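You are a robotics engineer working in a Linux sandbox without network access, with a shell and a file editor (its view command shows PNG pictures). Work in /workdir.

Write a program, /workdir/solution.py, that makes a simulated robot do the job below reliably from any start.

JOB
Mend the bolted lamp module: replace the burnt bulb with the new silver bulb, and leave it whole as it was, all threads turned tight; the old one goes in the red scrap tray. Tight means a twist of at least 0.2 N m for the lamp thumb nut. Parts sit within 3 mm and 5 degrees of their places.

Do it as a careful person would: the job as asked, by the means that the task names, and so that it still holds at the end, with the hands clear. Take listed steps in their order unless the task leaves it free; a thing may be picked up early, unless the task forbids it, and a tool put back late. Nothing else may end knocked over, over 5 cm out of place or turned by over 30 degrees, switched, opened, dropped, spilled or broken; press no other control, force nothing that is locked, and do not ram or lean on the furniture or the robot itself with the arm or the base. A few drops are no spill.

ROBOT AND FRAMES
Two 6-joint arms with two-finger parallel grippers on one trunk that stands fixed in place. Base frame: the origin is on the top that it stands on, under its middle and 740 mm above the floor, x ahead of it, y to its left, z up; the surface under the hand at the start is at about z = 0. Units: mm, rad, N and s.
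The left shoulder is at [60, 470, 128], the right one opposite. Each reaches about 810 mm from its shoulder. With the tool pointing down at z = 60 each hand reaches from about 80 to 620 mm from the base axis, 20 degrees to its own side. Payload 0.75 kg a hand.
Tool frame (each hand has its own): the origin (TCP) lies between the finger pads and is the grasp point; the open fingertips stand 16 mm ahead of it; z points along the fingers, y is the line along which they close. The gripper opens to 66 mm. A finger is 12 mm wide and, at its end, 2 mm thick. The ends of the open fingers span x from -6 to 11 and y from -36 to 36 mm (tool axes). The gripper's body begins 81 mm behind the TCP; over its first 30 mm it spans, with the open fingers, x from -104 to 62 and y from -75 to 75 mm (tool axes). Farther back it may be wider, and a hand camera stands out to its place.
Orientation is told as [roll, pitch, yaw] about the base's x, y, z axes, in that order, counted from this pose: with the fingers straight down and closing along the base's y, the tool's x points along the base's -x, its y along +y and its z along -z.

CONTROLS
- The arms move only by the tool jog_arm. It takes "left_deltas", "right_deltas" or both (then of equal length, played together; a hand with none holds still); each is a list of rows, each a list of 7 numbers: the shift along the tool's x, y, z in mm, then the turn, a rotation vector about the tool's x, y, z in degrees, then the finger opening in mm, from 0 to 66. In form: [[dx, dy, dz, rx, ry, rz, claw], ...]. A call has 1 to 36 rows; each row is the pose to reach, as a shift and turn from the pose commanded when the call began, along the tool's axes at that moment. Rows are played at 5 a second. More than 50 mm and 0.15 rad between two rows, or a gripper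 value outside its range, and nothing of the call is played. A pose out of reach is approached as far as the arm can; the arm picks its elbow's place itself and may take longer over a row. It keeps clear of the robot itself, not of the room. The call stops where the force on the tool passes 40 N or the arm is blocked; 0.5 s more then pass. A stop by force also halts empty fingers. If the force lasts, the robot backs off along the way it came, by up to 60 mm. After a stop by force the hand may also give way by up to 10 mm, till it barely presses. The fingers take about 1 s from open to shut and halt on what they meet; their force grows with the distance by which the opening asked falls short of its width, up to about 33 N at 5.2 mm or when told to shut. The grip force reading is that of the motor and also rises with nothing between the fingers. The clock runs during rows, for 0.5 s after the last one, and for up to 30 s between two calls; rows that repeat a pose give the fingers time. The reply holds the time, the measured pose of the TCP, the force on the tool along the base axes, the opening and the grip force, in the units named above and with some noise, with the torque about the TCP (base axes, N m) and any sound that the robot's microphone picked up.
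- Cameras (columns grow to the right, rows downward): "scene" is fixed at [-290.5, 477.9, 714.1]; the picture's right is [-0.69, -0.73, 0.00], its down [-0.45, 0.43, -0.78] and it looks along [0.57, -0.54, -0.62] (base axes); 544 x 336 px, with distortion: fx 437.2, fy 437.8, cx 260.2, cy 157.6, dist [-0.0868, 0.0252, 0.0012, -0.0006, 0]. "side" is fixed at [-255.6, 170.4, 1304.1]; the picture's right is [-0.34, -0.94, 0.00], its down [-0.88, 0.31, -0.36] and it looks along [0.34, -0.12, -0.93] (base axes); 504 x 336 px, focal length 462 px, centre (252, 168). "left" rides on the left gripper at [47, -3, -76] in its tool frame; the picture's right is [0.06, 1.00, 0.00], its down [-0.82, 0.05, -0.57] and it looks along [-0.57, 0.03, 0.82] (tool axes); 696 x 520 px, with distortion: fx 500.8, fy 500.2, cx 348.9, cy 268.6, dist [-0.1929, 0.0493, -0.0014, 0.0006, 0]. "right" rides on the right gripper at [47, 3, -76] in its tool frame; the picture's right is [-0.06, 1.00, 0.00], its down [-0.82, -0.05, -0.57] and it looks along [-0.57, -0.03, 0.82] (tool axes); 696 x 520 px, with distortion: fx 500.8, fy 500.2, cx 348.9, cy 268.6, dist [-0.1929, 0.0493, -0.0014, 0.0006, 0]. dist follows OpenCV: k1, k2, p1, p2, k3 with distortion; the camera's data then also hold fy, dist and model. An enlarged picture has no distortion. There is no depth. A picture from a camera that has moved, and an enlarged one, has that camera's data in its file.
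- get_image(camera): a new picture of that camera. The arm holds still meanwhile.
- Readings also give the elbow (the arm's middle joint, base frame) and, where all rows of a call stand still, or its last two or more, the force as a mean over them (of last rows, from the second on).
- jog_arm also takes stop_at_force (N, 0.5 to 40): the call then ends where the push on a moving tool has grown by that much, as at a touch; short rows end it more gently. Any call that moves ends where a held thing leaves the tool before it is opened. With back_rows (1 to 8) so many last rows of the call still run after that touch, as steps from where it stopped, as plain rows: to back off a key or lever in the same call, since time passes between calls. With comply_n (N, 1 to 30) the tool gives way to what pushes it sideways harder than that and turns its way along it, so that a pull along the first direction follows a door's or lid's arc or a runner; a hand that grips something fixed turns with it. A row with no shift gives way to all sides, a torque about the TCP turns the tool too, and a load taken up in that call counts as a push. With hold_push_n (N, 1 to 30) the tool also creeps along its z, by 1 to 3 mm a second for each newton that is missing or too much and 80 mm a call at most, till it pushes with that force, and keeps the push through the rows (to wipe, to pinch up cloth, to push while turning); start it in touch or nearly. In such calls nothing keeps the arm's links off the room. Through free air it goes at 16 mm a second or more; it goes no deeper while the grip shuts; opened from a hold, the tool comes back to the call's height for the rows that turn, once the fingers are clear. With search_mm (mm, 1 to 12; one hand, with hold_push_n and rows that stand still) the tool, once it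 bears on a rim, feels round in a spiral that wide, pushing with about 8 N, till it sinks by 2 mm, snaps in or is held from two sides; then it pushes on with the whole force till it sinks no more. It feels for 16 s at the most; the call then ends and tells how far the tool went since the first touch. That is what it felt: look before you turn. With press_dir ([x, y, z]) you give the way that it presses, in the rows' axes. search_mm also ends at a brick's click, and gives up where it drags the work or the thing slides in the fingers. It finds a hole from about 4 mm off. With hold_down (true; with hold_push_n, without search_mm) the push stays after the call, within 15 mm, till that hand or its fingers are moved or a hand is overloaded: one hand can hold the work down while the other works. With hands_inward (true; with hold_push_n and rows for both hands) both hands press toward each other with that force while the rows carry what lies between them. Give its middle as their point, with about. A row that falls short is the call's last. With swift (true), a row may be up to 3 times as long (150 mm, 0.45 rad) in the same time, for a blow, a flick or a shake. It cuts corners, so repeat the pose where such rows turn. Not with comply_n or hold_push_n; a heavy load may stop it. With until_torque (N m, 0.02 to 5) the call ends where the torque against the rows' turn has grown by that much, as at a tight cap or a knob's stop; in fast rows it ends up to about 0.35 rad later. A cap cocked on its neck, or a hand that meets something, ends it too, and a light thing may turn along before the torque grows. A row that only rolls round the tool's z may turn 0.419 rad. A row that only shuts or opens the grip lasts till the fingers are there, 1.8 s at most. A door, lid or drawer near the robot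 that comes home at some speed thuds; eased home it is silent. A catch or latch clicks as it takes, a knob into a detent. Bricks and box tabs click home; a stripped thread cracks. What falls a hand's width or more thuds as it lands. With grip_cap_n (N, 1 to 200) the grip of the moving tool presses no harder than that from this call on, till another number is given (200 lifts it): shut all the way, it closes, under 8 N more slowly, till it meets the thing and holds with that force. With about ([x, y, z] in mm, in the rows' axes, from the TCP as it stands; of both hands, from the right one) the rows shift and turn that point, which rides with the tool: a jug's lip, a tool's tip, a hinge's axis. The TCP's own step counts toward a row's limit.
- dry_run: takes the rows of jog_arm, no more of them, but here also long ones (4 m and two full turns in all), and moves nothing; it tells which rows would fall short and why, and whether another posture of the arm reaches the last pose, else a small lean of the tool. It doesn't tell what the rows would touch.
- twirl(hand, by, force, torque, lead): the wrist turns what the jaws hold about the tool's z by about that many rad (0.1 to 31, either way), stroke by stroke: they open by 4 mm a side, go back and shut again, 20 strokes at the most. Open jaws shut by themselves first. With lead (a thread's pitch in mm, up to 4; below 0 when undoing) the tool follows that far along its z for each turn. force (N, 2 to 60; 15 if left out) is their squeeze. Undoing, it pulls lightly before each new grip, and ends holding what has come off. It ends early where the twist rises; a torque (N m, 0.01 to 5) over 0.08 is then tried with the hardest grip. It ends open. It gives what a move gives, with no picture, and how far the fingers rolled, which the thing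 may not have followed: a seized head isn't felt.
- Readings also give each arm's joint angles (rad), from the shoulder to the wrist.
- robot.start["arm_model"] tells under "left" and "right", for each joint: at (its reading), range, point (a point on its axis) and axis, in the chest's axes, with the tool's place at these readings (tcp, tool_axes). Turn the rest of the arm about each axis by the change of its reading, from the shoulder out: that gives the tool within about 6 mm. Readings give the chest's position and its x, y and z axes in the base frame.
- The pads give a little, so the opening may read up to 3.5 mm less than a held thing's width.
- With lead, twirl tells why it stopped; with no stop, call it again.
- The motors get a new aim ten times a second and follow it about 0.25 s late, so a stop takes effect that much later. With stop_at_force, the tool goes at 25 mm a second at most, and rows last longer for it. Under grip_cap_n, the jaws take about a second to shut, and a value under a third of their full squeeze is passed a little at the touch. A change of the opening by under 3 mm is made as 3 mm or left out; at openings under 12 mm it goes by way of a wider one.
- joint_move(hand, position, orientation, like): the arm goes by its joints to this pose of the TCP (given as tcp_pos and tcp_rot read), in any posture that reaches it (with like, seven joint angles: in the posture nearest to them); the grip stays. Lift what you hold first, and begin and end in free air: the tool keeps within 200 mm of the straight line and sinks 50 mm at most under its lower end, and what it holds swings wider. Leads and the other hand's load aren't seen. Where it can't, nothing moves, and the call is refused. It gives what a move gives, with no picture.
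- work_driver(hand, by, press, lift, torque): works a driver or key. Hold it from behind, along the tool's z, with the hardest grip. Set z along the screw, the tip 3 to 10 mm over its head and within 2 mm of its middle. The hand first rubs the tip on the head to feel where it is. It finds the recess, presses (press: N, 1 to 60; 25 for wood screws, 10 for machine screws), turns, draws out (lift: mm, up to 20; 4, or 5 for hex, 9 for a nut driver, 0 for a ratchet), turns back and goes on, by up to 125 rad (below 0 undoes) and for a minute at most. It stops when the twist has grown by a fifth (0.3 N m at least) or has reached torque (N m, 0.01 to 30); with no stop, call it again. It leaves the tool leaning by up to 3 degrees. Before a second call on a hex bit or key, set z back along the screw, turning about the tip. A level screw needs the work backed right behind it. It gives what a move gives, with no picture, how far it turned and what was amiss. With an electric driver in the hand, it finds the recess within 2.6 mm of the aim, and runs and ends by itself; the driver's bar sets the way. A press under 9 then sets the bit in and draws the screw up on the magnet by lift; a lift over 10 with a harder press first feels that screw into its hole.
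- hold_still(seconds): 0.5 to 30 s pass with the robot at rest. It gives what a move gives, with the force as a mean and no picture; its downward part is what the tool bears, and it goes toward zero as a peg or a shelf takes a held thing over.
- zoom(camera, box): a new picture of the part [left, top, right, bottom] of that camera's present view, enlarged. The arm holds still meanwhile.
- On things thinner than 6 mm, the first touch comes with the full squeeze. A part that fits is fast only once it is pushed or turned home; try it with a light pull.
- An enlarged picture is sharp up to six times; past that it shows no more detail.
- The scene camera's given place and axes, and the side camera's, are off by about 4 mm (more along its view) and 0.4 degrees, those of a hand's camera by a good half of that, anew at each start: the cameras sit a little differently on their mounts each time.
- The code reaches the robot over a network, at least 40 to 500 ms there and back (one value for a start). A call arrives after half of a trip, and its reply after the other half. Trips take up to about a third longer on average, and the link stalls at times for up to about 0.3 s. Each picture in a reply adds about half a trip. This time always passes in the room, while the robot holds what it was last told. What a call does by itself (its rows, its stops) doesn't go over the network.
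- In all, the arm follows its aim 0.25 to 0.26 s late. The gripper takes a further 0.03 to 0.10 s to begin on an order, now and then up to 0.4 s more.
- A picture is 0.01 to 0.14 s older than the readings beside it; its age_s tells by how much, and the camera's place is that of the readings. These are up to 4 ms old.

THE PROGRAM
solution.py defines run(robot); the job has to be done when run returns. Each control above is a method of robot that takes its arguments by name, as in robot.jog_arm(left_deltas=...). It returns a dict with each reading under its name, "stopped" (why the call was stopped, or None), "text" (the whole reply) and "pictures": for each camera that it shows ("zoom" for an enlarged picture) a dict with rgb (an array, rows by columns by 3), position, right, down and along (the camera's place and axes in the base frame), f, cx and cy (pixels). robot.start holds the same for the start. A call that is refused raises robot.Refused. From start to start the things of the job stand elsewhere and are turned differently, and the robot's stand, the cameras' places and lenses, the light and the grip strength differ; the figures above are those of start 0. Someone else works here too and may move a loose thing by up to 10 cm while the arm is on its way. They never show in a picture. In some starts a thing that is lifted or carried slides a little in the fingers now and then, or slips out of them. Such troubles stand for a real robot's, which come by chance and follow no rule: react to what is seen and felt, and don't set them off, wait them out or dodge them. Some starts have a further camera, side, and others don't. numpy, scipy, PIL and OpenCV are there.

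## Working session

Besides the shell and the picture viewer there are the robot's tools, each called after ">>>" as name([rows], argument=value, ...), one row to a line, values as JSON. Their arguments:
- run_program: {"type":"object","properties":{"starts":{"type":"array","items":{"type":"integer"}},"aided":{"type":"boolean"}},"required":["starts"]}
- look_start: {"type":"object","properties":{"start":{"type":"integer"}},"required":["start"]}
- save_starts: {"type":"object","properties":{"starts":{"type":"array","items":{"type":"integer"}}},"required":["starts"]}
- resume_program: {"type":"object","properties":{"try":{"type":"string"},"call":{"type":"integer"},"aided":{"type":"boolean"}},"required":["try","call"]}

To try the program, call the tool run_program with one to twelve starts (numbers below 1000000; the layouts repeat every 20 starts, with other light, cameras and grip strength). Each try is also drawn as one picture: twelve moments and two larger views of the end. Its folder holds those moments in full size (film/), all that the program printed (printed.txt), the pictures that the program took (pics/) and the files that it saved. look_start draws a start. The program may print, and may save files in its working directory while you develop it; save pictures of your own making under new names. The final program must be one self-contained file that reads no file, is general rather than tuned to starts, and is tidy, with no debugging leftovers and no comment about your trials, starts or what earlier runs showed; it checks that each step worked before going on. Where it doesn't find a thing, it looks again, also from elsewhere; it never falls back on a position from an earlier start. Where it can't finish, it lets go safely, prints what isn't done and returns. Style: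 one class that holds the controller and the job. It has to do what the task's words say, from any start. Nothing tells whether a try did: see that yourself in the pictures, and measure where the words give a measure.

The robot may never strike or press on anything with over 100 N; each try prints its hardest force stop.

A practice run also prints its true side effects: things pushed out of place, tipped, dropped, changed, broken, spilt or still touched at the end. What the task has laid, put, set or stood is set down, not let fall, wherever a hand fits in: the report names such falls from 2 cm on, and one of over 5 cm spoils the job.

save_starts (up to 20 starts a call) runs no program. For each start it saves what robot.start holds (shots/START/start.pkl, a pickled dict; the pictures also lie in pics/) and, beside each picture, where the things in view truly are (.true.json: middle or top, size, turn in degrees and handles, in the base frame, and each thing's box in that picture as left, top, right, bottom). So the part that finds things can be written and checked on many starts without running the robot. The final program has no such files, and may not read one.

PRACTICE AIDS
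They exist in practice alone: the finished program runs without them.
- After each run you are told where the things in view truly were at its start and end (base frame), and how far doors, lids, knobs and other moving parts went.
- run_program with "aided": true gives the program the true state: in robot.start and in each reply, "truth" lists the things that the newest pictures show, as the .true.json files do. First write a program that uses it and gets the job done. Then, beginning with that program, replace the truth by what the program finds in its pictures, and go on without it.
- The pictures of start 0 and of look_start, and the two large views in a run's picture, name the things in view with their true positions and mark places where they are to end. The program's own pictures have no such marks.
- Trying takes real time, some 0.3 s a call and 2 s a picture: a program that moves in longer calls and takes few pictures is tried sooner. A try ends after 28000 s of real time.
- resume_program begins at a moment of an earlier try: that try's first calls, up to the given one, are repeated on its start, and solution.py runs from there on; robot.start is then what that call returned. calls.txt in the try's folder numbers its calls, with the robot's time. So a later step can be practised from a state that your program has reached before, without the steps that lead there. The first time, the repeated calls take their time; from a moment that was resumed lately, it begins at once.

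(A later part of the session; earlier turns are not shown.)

```bash
cd /workdir; ls dev; wc -l dev/*.py; cat dev/build.sh
```

```text
an1.py
an2.py
an3.py
an4.py
an5.py
an6.py
an7.py
ba.pkl
ba.py
ba0.py
base.py
bav.py
build.sh
chaos.py
cov.py
ctl.py
dbg.py
devlib.py
e1.py
e10.py
e11.py
e12.py
e13.py
e14.py
e15.py
e16.py
e17.py
e18.py
e19.py
e2.py
e20.py
e21.py
e22.py
e23.py
e3.py
e4.py
e5.py
e6.py
e7.py
e8.py
e9.py
ed.py
grid.py
kin.py
lg.py
miss.sh
models.py
mont.py
off.py
old
part1.txt
pm.py
poses4.pkl
rc.sh
rs.sh
sm.py
t1.py
t10.py
t10s.py
t11.py
t12.py
t13.py
t14.py
t15.py
t2.py
t3.py
t4.py
t5.py
t6.py
t7.py
t8.py
t9.py
vis.py
    17 dev/an1.py
    22 dev/an2.py
    27 dev/an3.py
    24 dev/an4.py
    22 dev/an5.py
    65 dev/an6.py
    10 dev/an7.py
    71 dev/ba.py
    43 dev/ba0.py
    63 dev/base.py
    10 dev/bav.py
    18 dev/chaos.py
    23 dev/cov.py
  1179 dev/ctl.py
    11 dev/dbg.py
   106 dev/devlib.py
    20 dev/e1.py
    25 dev/e10.py
     8 dev/e11.py
    11 dev/e12.py
    30 dev/e13.py
     9 dev/e14.py
    15 dev/e15.py
     3 dev/e16.py
    13 dev/e17.py
     3 dev/e18.py
     9 dev/e19.py
    20 dev/e2.py
     5 dev/e20.py
     3 dev/e21.py
    12 dev/e22.py
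     9 dev/e23.py
    18 dev/e3.py
    23 dev/e4.py
    14 dev/e5.py
    15 dev/e6.py
    28 dev/e7.py
    55 dev/e8.py
    22 dev/e9.py
     9 dev/ed.py
    12 dev/grid.py
    26 dev/kin.py
     8 dev/lg.py
    72 dev/models.py
    14 dev/mont.py
    25 dev/off.py
    35 dev/pm.py
    33 dev/sm.py
    11 dev/t1.py
    30 dev/t10.py
     7 dev/t10s.py
    19 dev/t11.py
     7 dev/t12.py
    12 dev/t13.py
    11 dev/t14.py
     6 dev/t15.py
    26 dev/t2.py
     5 dev/t3.py
    19 dev/t4.py
    12 dev/t5.py
     8 dev/t6.py
    49 dev/t7.py
    44 dev/t8.py
    11 dev/t9.py
   412 dev/vis.py
  3004 total
#!/bin/bash
cd /workdir; cat dev/vis.py dev/models.py dev/ctl.py "$@" | grep -v -E '^from (vis|models|ctl) import' > solution.py; python3 -m py_compile solution.py
```

```bash
cd /workdir; sed -n 1,420p dev/ctl.py
```

```text
from vis import *
from models import *


def thing(name, body, height, reach, period, width=0, opening=0, pinches=(), tipping=0, seat=(0, 0, 0), ledges=()):
    """A loose thing, and what is known of it.

    reach: its radius; period: the turn that leaves it the same (0 if round); width, opening: how wide it is where it is
    gripped and how wide the fingers come; pinches: the heights at which they may grip, the best first; tipping: the lean
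    from which it falls back on its foot; seat: its place in the module; ledges: where it may catch on its way in.
    """
    return SimpleNamespace(name=name, body=body, height=height, reach=reach, period=period, width=width, opening=opening,
                           pinches=pinches, tipping=tipping, seat=pose(seat), ledges=ledges, pose=None, lost=False,
                           askew=False, fell=False, palette=np.zeros((TINTS, TINTS)), attempts=[])


# ---------------------------------------------------------------- planning

JOINTS = [0, 1, 3, 4, 5, 6]             # the six of the seven listed joints that move
JERK = np.array([0.1, 0.08, 0.2, 0.15, 0.18, 0.18])     # degrees: how far each joint may miss a small step
OPEN, SHUT = 66.0, 0.0
PAD = 8.0                               # how far the middle of the pads lies ahead of the TCP
FINGERTIP = 16.0                        # and how far the fingertips do
CRUISE = 99.0                           # the height at which things and fingertips clear the module
THREAD = 6.2                            # how far a nut goes down from the start of its thread
TIGHT = 0.31                            # N m: the 0.2 that the job asks for and a margin for the reading
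BEARABLE = 6000.0                       # the highest cost of a plan that is still carried out
LOCAL_SPREAD = np.array([0.8, 0.8, 0.8, 0.3, 0.3, 0.3])
PLAY = np.array([0.7, 0.7, 0.7, 0.5, 0.5, 0.5])         # how far the parts' play may mislead about the module's pose
LEANING = ((0, 0, 0), (105, 0, 300), (400, 0, 0))        # an obstacle is taken to lean back, as the leaflet does
CELL = 4.0
TABLE = np.stack(np.meshgrid(np.arange(0, 600, CELL), np.arange(-540, 540, CELL), 0.0, indexing='ij'), -1)[:, :, 0]
SWEEP = np.array(list(product((0, 130, 260, 390), range(-390, 391, 130), [10])))      # where a lost thing is looked for


def disc(radius):
    return cv2.getStructuringElement(cv2.MORPH_ELLIPSE, (2 * round(radius / CELL) + 1,) * 2)


def count_around(cells, kernel):
    return cv2.filter2D(np.float32(cells), -1, np.float32(kernel), borderType=cv2.BORDER_CONSTANT)


def table_distance(bodies):
    """About how far each cell of the table is from the bodies."""
    return distance(TABLE.reshape(-1, 3) + (0, 0, 2), bodies).reshape(TABLE.shape[:2])


def crowding(points, bodies):
    """A cost for points that come close to the bodies."""
    room = distance(points, bodies)
    return (np.maximum(8 - room, 0) ** 2 + 100 * np.maximum(1.5 - room, 0) ** 2).sum()


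def cheapest(options, extra, limit=BEARABLE):
    """The best of the (cost, option) pairs once extra(option, what it may cost at most) is added; option None if none."""
    best = limit, None
    for cost, option in sorted(options, key=lambda pair: pair[0]):
        if cost >= best[0]:
            break
        cost += extra(option, best[0] - cost)
        if cost < best[0]:
            best = cost, option
    return best


def aloft(tool, part=None, hold=None):
    """The tool's pose, raised if need be, so that the hand and what it holds clear the module."""
    low = carry(tool, hand_points(OPEN))[:, 2].min()
    return raised(tool, max(0, CRUISE - (min(low, lowest(part.body, tool @ hold)) if part else low)))


def middle_of(part):
    return carry(part.pose, (0, 0, part.height / 2))


def footing(part):
    """The part's pose, without a lean that is too small to be sure of, and not below the table."""
    T = levelled(part.pose) if stands(part.pose) else part.pose
    return raised(T, max(0, -lowest(part.body, T)))


def in_the_way(picture, bodies):
    """The fingers, what they hold and these bodies, in the frame of the camera that took the picture."""
    return picture['hand'] + [(body, picture['view'] @ T) for body, T in bodies]


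def inside(picture, match):
    """Points within the matched outline that the hand does not hide."""
    points = 0.7 * match.points + 0.3 * match.points.mean(0)
    return points[~hidden(points, picture['hand'], 1.0)]


def likeness(picture, part, points):
    """How much more (0 to 1) the colours at these points are like the part's than like the rest of the picture's."""
    if 'palette' not in picture:
        picture['palette'] = palette(picture, RAYS[::2, ::2].reshape(-1, 3) * 900)
    own = part.palette / part.palette.sum() if part.palette.any() else 5 * picture['palette']
    return (own / (own + picture['palette'] + 1e-4))[tints(picture, points)] ** 2


def evidence(picture, part, match):
    """How much a match speaks for the part being there, by its edges and its colours."""
    if match.score < 0.42:
        return 0.0
    return (match.score - 0.3) * np.sqrt(match.count) * min(1, 0.3 + likeness(picture, part, inside(picture, match)).mean())


def attitudes(part):
    """A grid of the turns that a thing may have come to rest in."""
    leans = [0] if part.body is TRAY else range(0, 91 if part.body is SLEEVE else 181, 18)
    return [rot('zyz', (spin - heading, lean, heading)) for lean in leans
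            for heading in np.linspace(0, 360, max(1, round(20 * np.sin(np.radians(lean)))), endpoint=False)
            for spin in np.arange(0, part.period or 1, 500 / part.reach)]


def holds(part, straight):
    """The ways to hold the part as it lies: (a cost, its pose in the tool's frame). The straighter, the cheaper."""
    T = footing(part)
    if stands(T):
        level, pitches, grips = -yaw_of(T), [0] if straight else range(-40, 41, 8), [(part.pinches[0], 0)]
    else:
        level, pitches, grips = np.degrees(np.arctan2(T[2, 1], T[2, 0])), range(-180, 180, 5), product(part.pinches, (0, 4))
    spins = (-90, 90) if part.period == 180 else level + np.arange(0, 360, 15)
    ways = [(10 * (abs(pitch) + shallow + part.pinches[0] - pinch), upright((0, 0, pinch), spin, pitch) @ pose((0, 0, -shallow)))
            for (pinch, shallow), spin, pitch in product(grips, spins, pitches)]
    if part.body is SLEEVE and not stands(T):
        ways += [(cost, END_FOR_END @ pose(turn=rot('z', -2 * level)) @ pads) for cost, pads in ways]
    if part.period == 180:
        ways += [(1000 + 10 * (abs(pitch) + roll), pose((side * TAB, 0, part.height - 1), rot('y', side * roll)) @ upright((0, 0, 0), spin, pitch))
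                 for side, roll, spin, pitch in product((-1, 1), (0, 10, 20), spins, range(-24, 25, 8))]
    for cost, pads in ways:
        if (T @ pads)[2, 2] < -0.57 and abs((T @ pads)[2, 1]) < 0.6:
            yield cost + 300 * abs((T @ pads)[2, 1]), pose((0, 0, PAD)) @ inv(pads)


def by_tab(hold):
    """Whether a plate is held by one tab only, as it is where there is no room to reach round both."""
    return abs(hold[1, 3]) > TAB / 2


def width_in(part, hold):
    return 2 if by_tab(hold) else part.width


def opening_for(part, hold):
    return 16 if by_tab(hold) else part.opening


def stand_off(tool):
    """The tool's pose drawn back along its fingers, to where it sees what lies between them from clear above."""
    return tool @ pose((0, 0, -np.clip(CRUISE + 25 - tool[2, 3], 45, 100 * tool[2, 2] ** 2 + 20)))


class Setback(Exception):
    """A step went wrong in a way that may be put right."""


class LampMender:
    def __init__(self, robot):
        self.robot = robot
        self.reading = dict(robot.start)
        self.arms = [self.new_arm(side) for side in ('left', 'right')]
        self.nuts = [thing('thumb nut', NUT, 22, 13, 0, 25.4, 40, (17, 13), 16, (0, y, 67.7), STUD_LEDGES[:1]) for y in STUDS]
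        self.shield = thing('heat shield', SHIELD, 15, 59, 180, 52, OPEN, (10, 5, 1.5), 80, (0, 0, 65), STUD_LEDGES)
        self.sleeves = [thing('spacer sleeve', SLEEVE, 32, 8, 0, 15, 32, (24,), 16, (0, y, 33), STUD_LEDGES) for y in STUDS]
        self.clamp = thing('bulb clamp', CLAMP, 17, 59, 180, 52, OPEN, (12, 7, 2), 80, (0, 0, 30), STUD_LEDGES)
        self.old_bulb = thing('burnt bulb', BULB, 58, 35, 90, 17, 36, (47,), 32, (0, 0, 24), (30,))
        self.new_bulb = thing('new bulb', BULB, 58, 35, 90, 17, 36, (47,), 32, (0, 0, 24), (30,))
        self.tray = thing('scrap tray', TRAY, 35, 92, 90)
        self.cover = [self.clamp, *self.sleeves, self.shield, *self.nuts]
        self.things = [self.old_bulb, *self.cover, self.new_bulb, self.tray]
        self.module = None
        self.bare = np.zeros(TABLE.shape[:2], bool)
        self.seen = np.zeros(TABLE.shape[:2], bool)
        self.obstacles = []
        self.idle_twists = []

    # ------------------------------------------------------------ arms and readings

    def new_arm(self, side):
        model, chest = self.reading['arm_model'][side], np.array(self.reading['chest position'])
        axes = np.array(model['axis'])[JOINTS]
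        arm = SimpleNamespace(
            side=side, sign=1 if side == 'left' else -1, at=np.degrees(model['at'])[JOINTS],
            limits=np.degrees(model['range'])[JOINTS], pivots=np.array(model['point'])[JOINTS] + chest,
            axes=axes / np.linalg.norm(axes, axis=1)[:, None],
            zero=pose(model['tcp'] + chest, Rotation.from_matrix(np.transpose(model['tool_axes'])).as_matrix()),
            error=np.zeros(15), doubt=np.diag(np.r_[4, 1.5, 2, 2.5, 2.5, 3, 30, 20, 2, LOCAL_SPREAD] ** 2),
            table_colour=np.ones(3), grip=OPEN, q=None, held=None, hold=None, resting=False, placed=False)
        self.read_arm(arm)
        sag, play = self.give(arm, arm.q)
        arm.aim = self.forward(arm, arm.q + sag + play * (0, 0.8, 0, 0, 0, 0))[0]
        picture = self.reading['pictures'][side]
        arm.mount = inv(self.forward(arm, arm.q)[0]) @ camera_pose(picture)
        match = search(picture, [(fingers(OPEN), pose())], inv(arm.mount),
                       lattice((9, 6, 10, 0, 0, 0), (0.5, 0.5, 1, 1, 1, 1)), (4, 4, 4, 0.25, 0.25, 0.25))
        arm.mount = inv(match.move) @ arm.mount
        return arm

    @staticmethod
    def forward(arm, q):
        """The tool's pose at joint angles q (degrees), and its shift and turn per degree of each joint."""
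        turns = Rotation.from_rotvec(arm.axes * (q - arm.at)[:, None], degrees=True).as_matrix()
        T, pivots, axes = np.eye(4), [], []
        for pivot, axis, turn in zip(arm.pivots, arm.axes, turns):
            pivots.append(carry(T, pivot))
            axes.append(T[:3, :3] @ axis)
            T = T @ pose(pivot - turn @ pivot, turn)
        T = T @ arm.zero
        return T, np.vstack([np.radians(np.cross(axes, T[:3, 3] - pivots)).T, np.transpose(axes)])

    def read_arm(self, arm):
        q = np.degrees(self.reading[arm.side + '_joint angles'])[JOINTS]
        read = pose(self.reading[arm.side + '_tcp_pos'],
                    Rotation.from_euler('xyz', self.reading[arm.side + '_tcp_rot']).as_matrix() @ DOWN)
        T, jacobian = self.forward(arm, q)
        weight = np.array([0.05] * 3 + [0.02] * 3) ** -2
        q = q + np.linalg.solve(jacobian.T * weight @ jacobian + 0.02 ** -2 * np.eye(6),
                                jacobian.T * weight @ difference(T, read))
        if arm.q is not None:
            keep = np.r_[np.ones(9), np.full(6, np.exp(-np.abs(q - arm.q).sum() / 60))]
            arm.error = arm.error * keep
            arm.doubt = arm.doubt * np.outer(keep, keep) + np.diag((1 - keep ** 2) * np.r_[np.zeros(9), LOCAL_SPREAD ** 2])
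        arm.q, arm.gap = q, self.reading[arm.side + '_finger_gap']

    def call(self, name, **arguments):
        try:
            reply = getattr(self.robot, name)(**arguments)
        except self.robot.Refused as refusal:
            raise Setback(f'the robot refused a call: {refusal}') from refusal
        if 'time' in reply:
            self.reading.update(reply)
            for arm in self.arms:
                self.read_arm(arm)
        return reply

    def tool(self, arm):
        """Where the tool truly is."""
        return shifted(self.forward(arm, arm.q + arm.error[:6])[0], arm.error[9:] + np.r_[arm.error[6:9], 0, 0, 0])

    def camera(self, arm):
        return self.tool(arm) @ arm.mount

    def joints_for(self, arm, goal, q):
        """The joint readings, next to q, at which the tool truly is at the goal; None if there are none."""
        goal = shifted(goal, -arm.error[9:] - np.r_[arm.error[6:9], 0, 0, 0])
        for _ in range(30):
            T, jacobian = self.forward(arm, q + arm.error[:6])
            miss = difference(T, goal)
            if np.abs(miss).max() < 0.005:
                return q
            step = np.linalg.solve(jacobian.T @ jacobian + 1e-4 * np.eye(6), jacobian.T @ miss)
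            q = q + step * min(1, 25 / np.abs(step).max())
        return None

    def reaches(self, arm, goal):
        """Whether the arm gets to the goal with its elbow and wrist still bent and no joint near its end."""
        wrist = carry(goal @ inv(arm.zero), arm.pivots[4])
        if not 150 < np.linalg.norm(wrist - arm.pivots[1] - arm.error[6:9]) < 610 or abs(stance(goal)[5]) > 125:
            return False
        q = self.joints_for(arm, goal, np.r_[60, 10, 80, 0, 90, 60 + arm.sign * stance(goal)[5]])
        return (q is not None and q[2] > 38 and q[4] > 15 and abs(q[3]) < 110
                and (q > arm.limits[:, 0] + 3).all() and (q < arm.limits[:, 1] - 3).all())

    @staticmethod
    def stretch(arm, place):
        return np.linalg.norm(place[..., :2] - arm.pivots[0, :2], axis=-1)

    def learn_error(self, arm, seen, noise):
        """Kalman step on the joints' offsets, the base's shift and a local remainder, from a seen tool pose."""
        effect = np.c_[self.forward(arm, arm.q + arm.error[:6])[1], np.eye(6)[:, :3], np.eye(6)]
        gain = arm.doubt @ effect.T @ np.linalg.inv(effect @ arm.doubt @ effect.T + noise)
        before = arm.error
        for _ in range(3):
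            arm.error = before + gain @ (difference(self.tool(arm), seen) + effect @ (arm.error - before))
        arm.doubt = arm.doubt - gain @ effect @ arm.doubt + np.diag(np.r_[np.zeros(9), 0.1 * LOCAL_SPREAD ** 2])

    # ------------------------------------------------------------ motion

    def give(self, arm, q):
        """Per joint (degrees): how far gravity holds it off its command, and how far friction does."""
        lever = self.forward(arm, q)[1][2]
        return np.array([0, 0.164, 0.066, 0, 0, 0]) * lever, np.array([0.18, 0.17 + 0.115 * abs(lever[1]), 0.46, 0.2, 0.26, 0.24])

    def play_rows(self, arm, aims, grips, **options):
        """Send the aims (poses as the robot reads them). Returns why the robot stopped, or None."""
        arm.grip, stopped = grips[-1], None
        for k in range(0, len(aims), 36):
            rows = [[*map(float, unnudge(inv(arm.aim) @ aim)), float(grip)]
                    for aim, grip in zip(aims[k:k + 36], grips[k:k + 36])]
            before = self.tool(arm)
            stopped = self.call('jog_arm', **{arm.side + '_deltas': rows}, **options)['stopped']
            arm.aim = aims[k:k + 36][-1]
            if stopped:
                arm.aim = self.forward(arm, arm.q + self.give(arm, arm.q)[0])[0]
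            if arm.held and (arm.gap < width_in(arm.held, arm.hold) - 6 or 'left the tool' in (stopped or '')):
                part, arm.held = arm.held, None
                part.pose, part.fell = (self.tool(arm) if stopped else before) @ arm.hold, True
                self.miss(part)
            if stopped:
                break
        return stopped

    def jaws(self, arm, opening):
        self.play_rows(arm, [arm.aim] * 2, [opening] * 2)

    def glide(self, arm, *goals, speed=130.0, touching=False):
        """Move the tool through the goals in straight lines, leading each joint by its friction and sag."""
        T, path = self.tool(arm), [arm.q]
        for goal in goals:
            way = difference(T, goal)
            count = int(np.ceil(max(np.linalg.norm(way[:3]) / (speed / 5), np.linalg.norm(way[3:]) / 6, len(goals) == 1) - 0.01))
            for share in np.arange(1, count + 1) / max(count, 1):
                path.append(self.joints_for(arm, shifted(T, way * share), path[-1]))
                if path[-1] is None:
                    raise Setback('a pose is out of reach')
            T = goal
        if len(path) == 1:
            return
        steps = np.diff(path, axis=0)
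        heading = np.clip(steps * len(steps) / 0.03, -1, 1)
        gives = [self.give(arm, q) for q in path]
        commands = [q + sag + play * h for q, (sag, play), h in zip(path, gives, np.vstack([heading[:1], heading]))]
        commands += [commands[-1]] * 2 + [path[-1] + gives[-1][0]]
        aims = [arm.aim]
        for aim in (self.forward(arm, q)[0] for q in commands):
            way = difference(aims[-1], aim)
            count = 1 + int(max(np.linalg.norm(way[:3]) / 48, np.linalg.norm(way[3:]) / 8.3))
            aims += [shifted(aims[-1], way * (k + 1) / count) for k in range(count)]
        stopped = self.play_rows(arm, aims[1:], [arm.grip] * len(aims[1:]))
        if not touching:
            if stopped:
                raise Setback('the arm was stopped on its way')
            moved = (np.abs(arm.q - path[max(0, len(path) - 4)]) > 0.1) & (np.abs(heading[-1]) == 1)
            arm.aim = self.forward(arm, commands[-1] - 0.4 * (path[-1] - arm.q) * moved)[0]

    def settle(self, arm, goal, tolerance=1.0, tries=4):
        """Edge up to a goal close by. A joint that is moved at all jerks, so each try moves as few as will do."""
        allowed = np.array([tolerance, tolerance, 1.2, 1.0, 1.0, 1.0])

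        def outcome(joints):
            change = effect * joints @ np.linalg.lstsq(effect * joints, miss, rcond=None)[0]
            return ((change - miss) ** 2).sum() + ((effect * joints * JERK) ** 2).sum(), change
        for _ in range(tries):
            miss = difference(self.tool(arm), goal) / allowed
            if np.hypot(*miss[:2]) < 1 and np.abs(miss[2:]).max() < 1:
                return
            effect = self.forward(arm, arm.q + arm.error[:6])[1] / allowed[:, None]
            _, change = min((outcome(joints) for joints in product((0, 1), repeat=6) if any(joints)), key=lambda pair: pair[0])
            self.glide(arm, shifted(self.tool(arm), change * allowed), speed=50)

    def travel(self, arm, goal):
        """Go to the goal, once the other arm is out of the way."""
        for other in self.arms:
            if other is not arm:
                self.rest(other)
        arm.resting = False
        self.cross(arm, goal)

    def cross(self, arm, goal):
        """Go to the goal up, across and down, bowing round what is too tall to pass over."""
        start, end = stance(self.tool(arm)), stance(goal)
        legs = 1 + int(max(np.linalg.norm((end - start)[:3]) / 50, np.linalg.norm((end - start)[3:]) / 17))
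        bulk = np.vstack([hand_points(OPEN), *([carry(arm.hold, arm.held.body['edges'][::10, :3])] if arm.held else [])])

        def route(bow):
            return [aloft(shifted(from_stance(start + (end - start) * share), (bow * np.sin(np.pi * share), 0, 0)), arm.held, arm.hold)
                    for share in np.linspace(0, 1, legs + 1)]

        def cost(bow):
            return abs(bow) + crowding(np.vstack([carry(T, bulk) for T in route(bow)]), self.own_bulk() + self.obstacles)
        self.glide(arm, *route(min((0, -30, 30, -60), key=cost)), goal)

    def rest(self, arm):
        if not arm.resting:
            self.cross(arm, upright((230, 380 * arm.sign, 250)))
            arm.resting = True

    # ------------------------------------------------------------ seeing

    def standing(self):
        """The things that lie at known places."""
        return [part for part in self.things if part.pose is not None and not part.lost and not self.holder(part)]

    def scenery(self, *without):
        """The module and the things that lie at known places, as bodies in the base frame."""
        return [(BASE, self.module)] * (self.module is not None) + [
            (part.body, part.pose) for part in self.standing() if not any(part is other for other in without)]

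    def own_bulk(self):
        """The robot's post and the feet of its arms, as bodies in the base frame."""
        feet = [(arm.pivots[0] + arm.error[6:9]) * (1, 1, 0) for arm in self.arms]
        return [(POST, pose(np.mean([arm.error[6:9] for arm in self.arms], axis=0))), *[(ARM_BASE, pose(foot)) for foot in feet]]

    def label(self, arm, picture):
        """Note on a new picture what is known of its camera's pose, of the hand in it and of the table's colour."""
        held = [(arm.held.body, inv(arm.mount) @ arm.hold)] if arm.held else []
        picture.update(view=inv(self.camera(arm)), hand=[(fingers(round(arm.gap)), inv(arm.mount)), *held], table=arm.table_colour)
        return picture

    def snap(self, arm):
        return self.label(arm, self.call('get_image', camera=arm.side)['pictures'][arm.side])

    def look(self, arm):
        """A new picture, from which the pose of a held part and that of the tool are corrected."""
        picture = self.snap(arm)
        if arm.held:
            self.see_hold(arm, picture)
        if self.module is not None:
            self.see_module(arm, self.label(arm, picture))
        return self.label(arm, picture)

    def whole_module(self):
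        return [(BASE, pose())] + [(part.body, part.seat) for part in (self.old_bulb, *self.cover)]

    def see_module(self, arm, picture):
        """Correct the knowledge of the tool's pose by the module's edges. Returns whether they were seen.

        The parts in it make the match sure, but they have some play; the base's own edges then make it exact.
```

```bash
cd /workdir; sed -n 420,800p dev/ctl.py
```

```text
        The parts in it make the match sure, but they have some play; the base's own edges then make it exact.
        """
        frame, parts = picture['view'] @ self.module, [part for part in self.standing() if self.seated(part)]
        bodies, blockers = [(BASE, pose())] + [(part.body, part.seat) for part in parts], in_the_way(picture, self.scenery(*parts)[1:])
        if arm.placed:
            match = search(picture, bodies, frame, lattice((4, 4, 0, 0, 0, 0), np.ones(6)), (3, 3, 3, 1, 1, 1), blockers, tries=2)
        else:
            match = search(picture, bodies, frame, lattice((70, 70, 0, 0, 0, 10), (3.5, 3.5, 1, 1, 1, 2.5)),
                           (40, 40, 20, 5, 5, 5), blockers, slack=4, tries=6)
        if match.score < 0.42 or match.score * np.sqrt(match.count) < 3.9:
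            return False
        blockers += [(body, frame @ match.move @ T) for body, T in bodies[1:]]
        exact = fit(picture, bodies[:1], frame @ match.move, PLAY, blockers, reach=(3, 2.5))
        information = exact.information / 9 + bool(parts) * np.linalg.inv(np.linalg.inv(match.information / 9 + 1e-4 * np.eye(6)) + np.diag(PLAY ** 2))
        tool, axes = self.tool(arm), self.module[:3, :3].T
        lever = np.radians(np.cross(np.eye(3), self.module[:3, 3] - tool[:3, 3])).T
        effect = np.block([[axes, axes @ lever], [np.zeros((3, 3)), axes]])
        noise = np.linalg.inv(effect.T @ information @ effect + 1e-4 * np.eye(6)) + np.diag([0.1] * 3 + [0.04] * 3) ** 2
        self.learn_error(arm, self.module @ inv(match.move @ exact.move) @ inv(self.module) @ tool, noise)
        arm.placed = True
        return True

    def see_hold(self, arm, picture):
        """Correct the knowledge of how the part sits in the fingers, in which it may have slid and turned."""
        part, blockers = arm.held, in_the_way(picture, self.scenery())
        del blockers[1]
        pads = pose((3, 0, PAD))
        frame, bodies = inv(arm.mount) @ pads, [(part.body, inv(pads) @ arm.hold)]
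        twist = 2.0 if part.body is BULB else 0.3
        match = search(picture, bodies, frame, lattice((2, 0, 2, 0, 0, 0), (0.5, 1, 1, 1, 1, 1)),
                       (1.5, 1, 1.5, 0.3, 0.7, twist), blockers, tries=2)
        for far in (1, 2):
            wide = search(picture, bodies, frame, far * lattice((9, 0, 12, 0, 24, 0), (0.6, 1, 1.2, 1, 3, 1)),
                          (6 * far, 1, 6 * far, 0.5, 12 * far, 3 * twist), blockers, tries=4 * far)
            if wide.score > match.score + 0.04:
                match = wide
            if match.score > 0.42:
                break
        if match.score > 0.3:
            arm.hold = pads @ match.move @ bodies[0][1]

    def locate(self, picture, part, span):
        """Correct a thing's pose, known within span mm, from a picture. Returns whether it was seen there."""
        frame = pose(middle_of(part))
        bodies, step = [(part.body, inv(frame) @ part.pose)], span / 12 + 0.3
        turn = span if part.period or not stands(part.pose) else 0
        moves = lattice((span, span, span / 2 * part.askew, 0, 0, turn), (step, step, 3, 1, 1, 120 / part.reach))
        spread = np.full(6, span) if part.askew else (span, span, 1.2, 0.4, 0.4, turn / 2)
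        match = search(picture, bodies, picture['view'] @ frame, moves, spread, in_the_way(picture, self.scenery(part)), tries=3)
        if match.score < 0.36 or match.count < 30:
            return False
        part.pose = frame @ match.move @ bodies[0][1]
        part.palette += palette(picture, inside(picture, match))
        return True

    def sight(self, arm, part, span):
        """Look at a thing where it should be."""
        if not self.locate(self.look(arm), part, span):
            self.miss(part)

    @staticmethod
    def miss(part):
        part.lost = True
        raise Setback(f'the {part.name} is not where it should be')

    # ------------------------------------------------------------ searching

    def table_cells(self, arm, picture, bodies):
        """Which cells of the table the picture shows beside these bodies, and which of them look like bare table."""
        points = carry(picture['view'], TABLE)
        seen, colour = within(picture, points), colours(picture, points)
        seen[seen] = ~hidden(points[seen], in_the_way(picture, bodies + self.own_bulk()), 3.0)
        sample = seen & (self.bare if (seen & self.bare).sum() > 200 else TABLE[..., 0] < 270)
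        if sample.sum() >= 200:
            arm.table_colour = picture['table'] = np.median(colour[sample], axis=0)
        off = np.log(colour / arm.table_colour)
        light = off.mean(2)
        return seen, seen & (np.linalg.norm(off - light[..., None], axis=2) < 0.07) & (light > -0.6)

    @staticmethod
    def blobs(seen, bare, reach):
        """The places where something about that large stands amid bare table, the clearest first."""
        inner, outer = disc(reach + 6), disc(reach + 36)
        marks = seen & ~bare
        filled, around = count_around(marks, inner), count_around(seen, outer) - count_around(seen, inner)
        stray = (count_around(marks, outer) - filled) / np.maximum(around, 1)
        merit = (filled / inner.sum() - stray) * (stray < 0.5) * (around > 0.3 * (outer.sum() - inner.sum()))
        peaks = (merit > 0.1) & (merit >= cv2.dilate(merit, disc(reach + 10)))
        return TABLE[peaks][np.argsort(-merit[peaks])][:5]

    def spot(self, arm, picture, bodies, reach, period, others):
        """The best match for upright bodies among what a picture shows on the table: (score, pose)."""
        view, blockers, best = picture['view'], in_the_way(picture, others), (0.0, None)
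        span = 24 + 0.3 * reach
        moves = lattice((span, span, 0, 0, 0, 45), (2.5, 2.5, 1, 1, 1, 250 / reach))
        spread = (60, 60, 3, 1, 1, 90) if arm.placed else (60, 60, 20, 5, 5, 90)
        for place in self.blobs(*self.table_cells(arm, picture, others), reach):
            for yaw in range(0, period, 90):
                frame = pose(place, rot('z', yaw))
                match = search(picture, bodies, view @ frame, moves, spread, blockers, tries=3)
                if match.count > 0.15 * sum(len(body['edges']) for body, _ in bodies) and match.score > best[0]:
                    best = match.score, frame @ match.move
        return best

    def lookouts(self, arm, x):
        views = [upright((x, y * arm.sign, 250), 0, 24) for y in (20, 170, 310)]
        return [view for view in views if self.reaches(arm, view)]

    def find_module(self):
        for x in (200, 260, 160):
            for arm in self.arms:
                for view in self.lookouts(arm, x):
                    self.travel(arm, view)
                    picture = self.look(arm)
                    score, found = self.spot(arm, picture, self.whole_module(), 90, 180, [])
                    if score > 0.5:
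                        found = max(found, spun(found, 180), key=lambda T: fit(
                            picture, self.whole_module(), picture['view'] @ T, np.ones(6), picture['hand']).score)
                        self.module = levelled(found, 0)
                        for part in (self.old_bulb, *self.cover):
                            part.pose = self.module @ part.seat
                        return
        raise RuntimeError('the module was not found')

    def take_bearings(self, arm):
        """Learn the arm's errors from several views of the module."""
        middle, seen = self.module[:3, 3], 0
        for height, side, yaw, pitch in ((230, 30, 0, 18), (200, 60, -40, 10), (170, 0, 35, 5), (230, 80, 0, 0), (200, 120, -60, 0)):
            for back in (0, 40, 80, 120):
                turn = yaw * arm.sign if back < 40 else -60 * arm.sign
                view = upright((max(middle[0] - 20, 130), middle[1] + (side + back) * arm.sign, height), turn, pitch if back < 80 else 0)
                if self.reaches(arm, view):
                    self.travel(arm, view)
                    seen += self.see_module(arm, self.snap(arm))
                    break
            if seen == 3:
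                return
        if not seen:
            raise Setback(f'the {arm.side} hand cannot make out the module')

    def survey(self, arm, x, scores):
        """Map the bare table on the arm's side, and look there for the tray and the new bulb."""
        for view in self.lookouts(arm, x):
            self.travel(arm, view)
            picture = self.look(arm)
            seen, bare = self.table_cells(arm, picture, [])
            self.seen |= seen
            self.bare |= bare
            for part in (self.tray, self.new_bulb):
                score, found = self.spot(arm, picture, [(part.body, pose())], part.reach, part.period, self.scenery(part))
                if score > scores.get(part.name, 0.5):
                    scores[part.name], part.pose = score, levelled(found, 0)
                    self.locate(picture, part, 2)
                    part.pose = levelled(part.pose, 0)

    def mark_obstacles(self):
        """Whatever is large and no part of the job, and all beyond the mapped table, counts as a tall obstacle."""
        strange = np.uint8(self.seen & ~self.bare & (table_distance(self.scenery() + self.own_bulk()) > 25))
        strange = cv2.morphologyEx(cv2.morphologyEx(strange, cv2.MORPH_CLOSE, disc(8)), cv2.MORPH_OPEN, disc(8))
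        count, labels = cv2.connectedComponents(strange)
        feet = [TABLE[labels == k] for k in range(1, count) if np.ptp(TABLE[labels == k], axis=0).max() > 150]
        feet.append(np.array([(TABLE[self.seen][:, 0].max(), y, 0) for y in (-900, 900)]))
        self.obstacles = [(hull(np.vstack([foot + shift for shift in LEANING])), pose()) for foot in feet]

    def view_of(self, point, heading, arms):
        """One of the arms, and a pose with about that yaw from which it sees the point, beside what it may hold."""
        options = []
        for arm in arms:
            for aim in ((-95, 0, 270), (95, 0, 270)) if arm.held else ((0, -55, 240),):
                for yaw, pitch in product(range(-120, 121, 20), (20, 5, -10, -25)):
                    turn = upright((0, 0, 0), yaw, pitch)
                    view = aloft(shifted(turn, point - carry(turn @ arm.mount, aim)), arm.held, arm.hold)
                    cost = self.stretch(arm, view[:3, 3]) + 150 * arm.resting + 4 * abs(yaw - heading) - 4 * pitch
                    options.append((cost + 200 * bool(arm.held), (arm, view)))
        return cheapest(options, lambda option, _: np.inf if not self.reaches(*option) else 20 * crowding(
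            carry(option[1], hand_points(OPEN)), self.own_bulk() + self.obstacles))[1]

    def twins(self, part):
        return [other for other in self.standing() if other.name == part.name and other is not part]

    def likely_places(self, picture, part):
        """Where, on the table or on something known, the picture shows the colours of a lost thing; the likeliest first."""
        far, others = 900 * RAYS.reshape(-1, 3), self.scenery(part)
        eye, ends = inv(picture['view'])[:3, 3], carry(inv(picture['view']), far)
        x, y, _ = (eye + (ends - eye) * eye[2] / np.maximum(eye[2] - ends[:, 2:], 1)).T
        barred = self.obstacles + self.own_bulk() + [(twin.body, twin.pose) for twin in self.twins(part)]
        like = likeness(picture, part, far) * (1 - 0.6 * hidden(far, in_the_way(picture, others), 1.0))
        like *= within(picture, far) & (x > -120) & (np.abs(y) < 560)
        like *= ~hidden(carry(picture['view'], np.c_[x, y, 0 * x]), in_the_way(picture, barred), 3.0)
        like = like.reshape(RAYS.shape[:2])
        size, places = (part.reach + part.height / 2) / 500 / RAY_STEP, []
        for _ in range(6):
            around = cv2.GaussianBlur(like, (0, 0), size / 2)
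            row, column = np.unravel_index(np.argmax(around), around.shape)
            if around[row, column] < 0.06:
                break
            cv2.circle(like, (int(column), int(row)), round(1.3 * size), 0, -1)
            line = carry(inv(picture['view']), RAYS[row, column] * np.arange(40, 700, 2)[:, None])
            room = np.minimum(line[:, 2], distance(line, others))
            near, hit = np.argmax(room < max(8, 0.4 * part.reach)), np.argmax(room < 0) - max(5, part.height // 5)
            places += [line[k] for k in ((hit, near) if hit - near > 10 else (hit,)) if k > 0]
        return places

    def may_rest(self, part, T, slack):
        """Whether the part can lie in this pose: in touch with the table or with something on it, but not inside it."""
        others, points = self.scenery(part) + self.obstacles, carry(T, part.body['edges'][:, :3])
        room = np.minimum(distance(points, others), points[:, 2] + 8)
        props = distance(np.vstack([carry(B, body['edges'][:, :3]) for body, B in others]), [(part.body, T)])
        apart = all(np.linalg.norm(carry(T, (0, 0, part.height / 2)) - middle_of(twin)) > 1.5 * part.reach
                    for twin in self.twins(part))
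        return apart and np.mean(room < -3) < 0.1 and min(room.min(), points[:, 2].min(), props.min()) < slack

    def sightings(self, picture, part, places):
        """The poses in which a picture may show a lost thing, the likeliest first."""
        view, blockers, found = picture['view'], in_the_way(picture, self.scenery(part)), []
        centre = pose((0, 0, -part.height / 2))
        for place in places:
            frames = [view @ pose(place, turn) @ centre for turn in attitudes(part)]
            for _, T in scan(picture, part.body, frames, 8 + 0.6 * part.reach)[:12]:
                match = fit(picture, [(part.body, centre)], T @ inv(centre), np.full(6, 20), blockers, reach=(10, 6, 4, 2.5, 2.5))
                T = inv(view) @ T @ inv(centre) @ match.move @ centre
                if evidence(picture, part, match) > 1 and self.may_rest(part, T, 12):
                    found.append((evidence(picture, part, match), T))
        distinct = []
        for _, T in sorted(found, key=lambda pair: -pair[0]):
            if all(np.linalg.norm((T - other)[:3] @ (0, 0, 15, 1)) + np.linalg.norm((T - other)[:3, 3]) > 8 for other in distinct):
                distinct.append(T)
        return distinct[:5]

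    def confirm(self, part, T, first, second):
        """Check a pose that was seen in the first picture by a second one: (the evidence of both, the pose corrected)."""
        middle = carry(T, (0, 0, part.height / 2))
        a, b = (middle - inv(picture['view'])[:3, 3] for picture in (first, second))
        if a @ b > 0.98 * np.linalg.norm(a) * np.linalg.norm(b):
            return 0.0, T
        frame = pose(middle, Rotation.align_vectors([a], [(0, 0, 1)])[0].as_matrix())
        bodies, others = [(part.body, inv(frame) @ T)], self.scenery(part)
        match = search(second, bodies, second['view'] @ frame, lattice((3, 3, 24, 0, 0, 0), (1.5, 1.5, 1.5, 1, 1, 1)),
                       (2, 2, 12, 6, 6, 6), in_the_way(second, others), tries=3)
        frame = frame @ match.move
        again = fit(first, bodies, first['view'] @ frame, (2, 2, 0.5, 1, 1, 1), in_the_way(first, others))
        merits, T = (evidence(first, part, again), evidence(second, part, match)), frame @ bodies[0][1]
        return sum(merits) * (min(merits) > 1.5 and self.may_rest(part, T, 4.5)), T

    def hunt(self, part):
        """Find a thing that has fallen or was moved, however it lies now.

        The hands look all over the table, nearest first, and follow up each new lead from two sides.
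        """
        last, part.askew = part.pose[:3, 3] * (1, 1, 0), part.body is not TRAY
        stops = [(last + (x, y, 10), -y, 0) for x, y in ((0, 0), (0, 80), (0, -80), (-80, 0), (80, 0))]
        stops += [(point, 0, 0) for point in sorted(SWEEP, key=lambda point: np.linalg.norm(point - last))]
        obvious = [part.pose] + [self.module @ part.seat] * (part.body is not TRAY)
        earlier, leads, best, demand = [], [], (0.0, None), 10.0
        while stops and best[0] < demand:
            point, heading, depth = stops.pop(0)
            arm, view = self.view_of(point, heading, self.arms) or (None, None)
            if not arm:
                continue
            self.travel(arm, view)
            picture = self.look(arm)
            places = self.likely_places(picture, part)
            sightings = self.sightings(picture, part, places)
            best = max([best, *[self.confirm(part, T, picture, other) for T in sightings + obvious for other in earlier]],
                       key=lambda pair: pair[0])
            earlier, demand = earlier[-2:] + [picture], max(7, demand - 0.4)
            fresh = [lead for lead in [T[:3, 3] for T in sightings[:1]] + places[:2]
                     if all(np.linalg.norm(lead - other) > 25 + 0.5 * part.reach for other in leads)]
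            if fresh and depth < 2 and len(leads) < 16:
                leads.append(fresh[0])
                stops[:0] = [(fresh[0], yaw_of(view) + turn, depth + 1) for turn in (-60, 60)]
        if best[0] < 4:
            raise RuntimeError(f'the {part.name} was not found')
        part.pose, part.lost = best[1], False

    # ------------------------------------------------------------ choosing grips and places

    def hindrance(self, arm, part, tool, opening, *also):
        """A cost for how the hand, beside the part, crowds the table and what is on it; it must reach these poses also."""
        hand, others = hand_points(opening), self.scenery(part)
        points = carry(tool, hand)
        cost = 100 * (np.maximum(2.4 - 0.09 * hand[:, 2] - points[:, 2], 0) ** 2).sum()
        if cost > BEARABLE or not all(self.reaches(arm, T) for T in (aloft(stand_off(tool)), *also, tool)):
            return np.inf
        edges = np.vstack([carry(T, body['edges'][::3, :3]) for body, T in others])
        return cost + crowding(points, others + self.own_bulk() + self.obstacles) + 10 * crowding(edges, [(HAND, tool)])

    def awkwardness(self, arm, part, hold, place):
        """A cost for holding the part so at this place."""
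        tool = place @ inv(hold)
        return self.hindrance(arm, part, tool, opening_for(part, hold), aloft(tool, part, hold))

    @staticmethod
    def wrist_cost(arm, tool):
        return 0.3 * abs(yaw_of(tool) + 15 * arm.sign)

    def landing(self, arm, part, hold, places, limit=BEARABLE):
        """The best of the (cost, place) pairs for setting down the part held so, with room for its proper grip."""
        ways = [hold] + [shifted(hold, (0, -hold[1, 3], 0))] * bool(by_tab(hold))
        return cheapest([(cost + self.wrist_cost(arm, place @ inv(hold)), place) for cost, place in places],
                        lambda place, _: sum(self.awkwardness(arm, part, way, place) for way in ways), limit)

    def destination(self, part):
        """Where the part is to end, in all the turns that will do: (cost, place) pairs."""
        if part is self.old_bulb:
            return [(3 * np.hypot(*shift), levelled(self.tray.pose, 4) @ pose((*shift, 0), rot('z', turn)))
                    for shift in ((0, 0), (20, 0), (-20, 0), (0, 20), (0, -20)) for turn in range(0, 360, 15)]
        return [(300 * (turn == part.period == 180), spun(self.module @ part.seat, turn)) for turn in range(0, 360, part.period or 15)]

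    def plan(self, part, places=()):
        """The arm and the hold with which to take the part, and to get it to one of the places if any are given."""
        start, ways = footing(part), list(holds(part, self.on_stud(part)))
        ends = np.array([start[:3, 3], *[place[:3, 3] for _, place in places]])
        options = [(cost + self.stretch(arm, ends).max() + 50 * arm.resting + self.wrist_cost(arm, start @ inv(hold)), (arm, hold))
                   for arm in self.arms for cost, hold in ways]

        def extra(option, limit):
            cost = self.awkwardness(option[0], part, option[1], start) + 150 * sum(
                side == option[0].side and np.abs(difference(tool, start @ inv(option[1]))).max() < 10 for side, tool in part.attempts)
            return cost + self.landing(option[0], part, option[1], places, limit - cost)[0] if places and cost < limit else cost
        return cheapest(options, extra)[1]

    def room(self, part, yaw):
        """For each cell of the table, how much room there is round the part when it stands there with this yaw."""
        clear = np.minimum(table_distance(self.scenery() + self.own_bulk() + self.obstacles),
                           CELL * cv2.distanceTransform(np.uint8(self.bare), cv2.DIST_L2, 5) + 6)
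        if part.period == 180 and yaw is not None:
            return cv2.erode(np.float32(clear), np.ones((1, 15) if yaw % 180 == 0 else (15, 1), np.uint8)) - 26
        return clear - part.reach

    def free_place(self, arm):
        """A place for the held part on the bare table, close to where it belongs, as upright as the hand can get it."""
        part, hold = arm.held, arm.hold
        approach = hold[2, :3]
        sideways = approach[2] > -0.7
        axis = np.array([approach[1], -approach[0], 0]) / max(np.hypot(*approach[:2]), 1e-9)
        leans = [*range(0, part.tipping + 1, 8), 90, 180] if sideways else [0]
        home = self.destination(part)[0][1][:3, 3]
        spots = TABLE[::3, ::3]
        remoteness = np.linalg.norm(spots - home, axis=2) + 3 * np.maximum(self.stretch(self.arms[int(home[1] < 0)], spots) - 480, 0)
        options = []
        for yaw in (0, 90) if part.period == 180 and not sideways else (None,):
            room = self.room(part, yaw)[::3, ::3]
            cost = remoteness + (12 if sideways else 5) * np.maximum((90 if sideways else 45) - room, 0)
            usable = (room > 12) & (spots[..., 0] > 95) & (self.stretch(arm, spots) < 680)
            options += [(c, (spot, yaw)) for c, spot in zip(cost[usable], spots[usable])]

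        def best_at(option, limit):
            spot, yaw = option
            places = []
            for lean in leans:
                leaning = nudge(np.r_[0, 0, 0, -lean * axis])
                leaning = raised(leaning, -lowest(part.body, leaning))
                turns = range(0, 360, 15) if yaw is None else (yaw, yaw + 180)
                places += [(10 * lean + 600 * (lean > part.tipping), pose(spot, rot('z', turn)) @ leaning) for turn in turns]
            return self.landing(arm, part, hold, places, limit)
        option = cheapest(sorted(options, key=lambda pair: pair[0])[:200:8 if sideways else 1], lambda *a: best_at(*a)[0])[1]
        if option is None:
            raise Setback(f'there is no free place for the {part.name}')
        return best_at(option, BEARABLE)[1]

    # ------------------------------------------------------------ picking and placing

    def reach_round(self, arm, part, hold):
        """Bring the open fingers round the part, by what the camera shows of it."""
        def goal():
            return footing(part) @ inv(hold)
        planned, arm.grip = goal(), opening_for(part, hold)
        part.attempts.append((arm.side, planned))
        view = stand_off(planned) @ pose((15, 0, 0))
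        self.travel(arm, view if self.reaches(arm, aloft(view)) else stand_off(planned))
        self.sight(arm, part, 14)
        if np.abs(difference(planned, goal())).max() > 6:
            raise Setback(f'the {part.name} has moved')
        self.glide(arm, goal() @ pose((0, 0, -30)), goal(), speed=70)
        self.sight(arm, part, 4)
        self.settle(arm, goal())

    def squeeze(self, arm, part, hold):
        self.jaws(arm, SHUT)
        if not -5 < arm.gap - width_in(part, hold) < 3:
```

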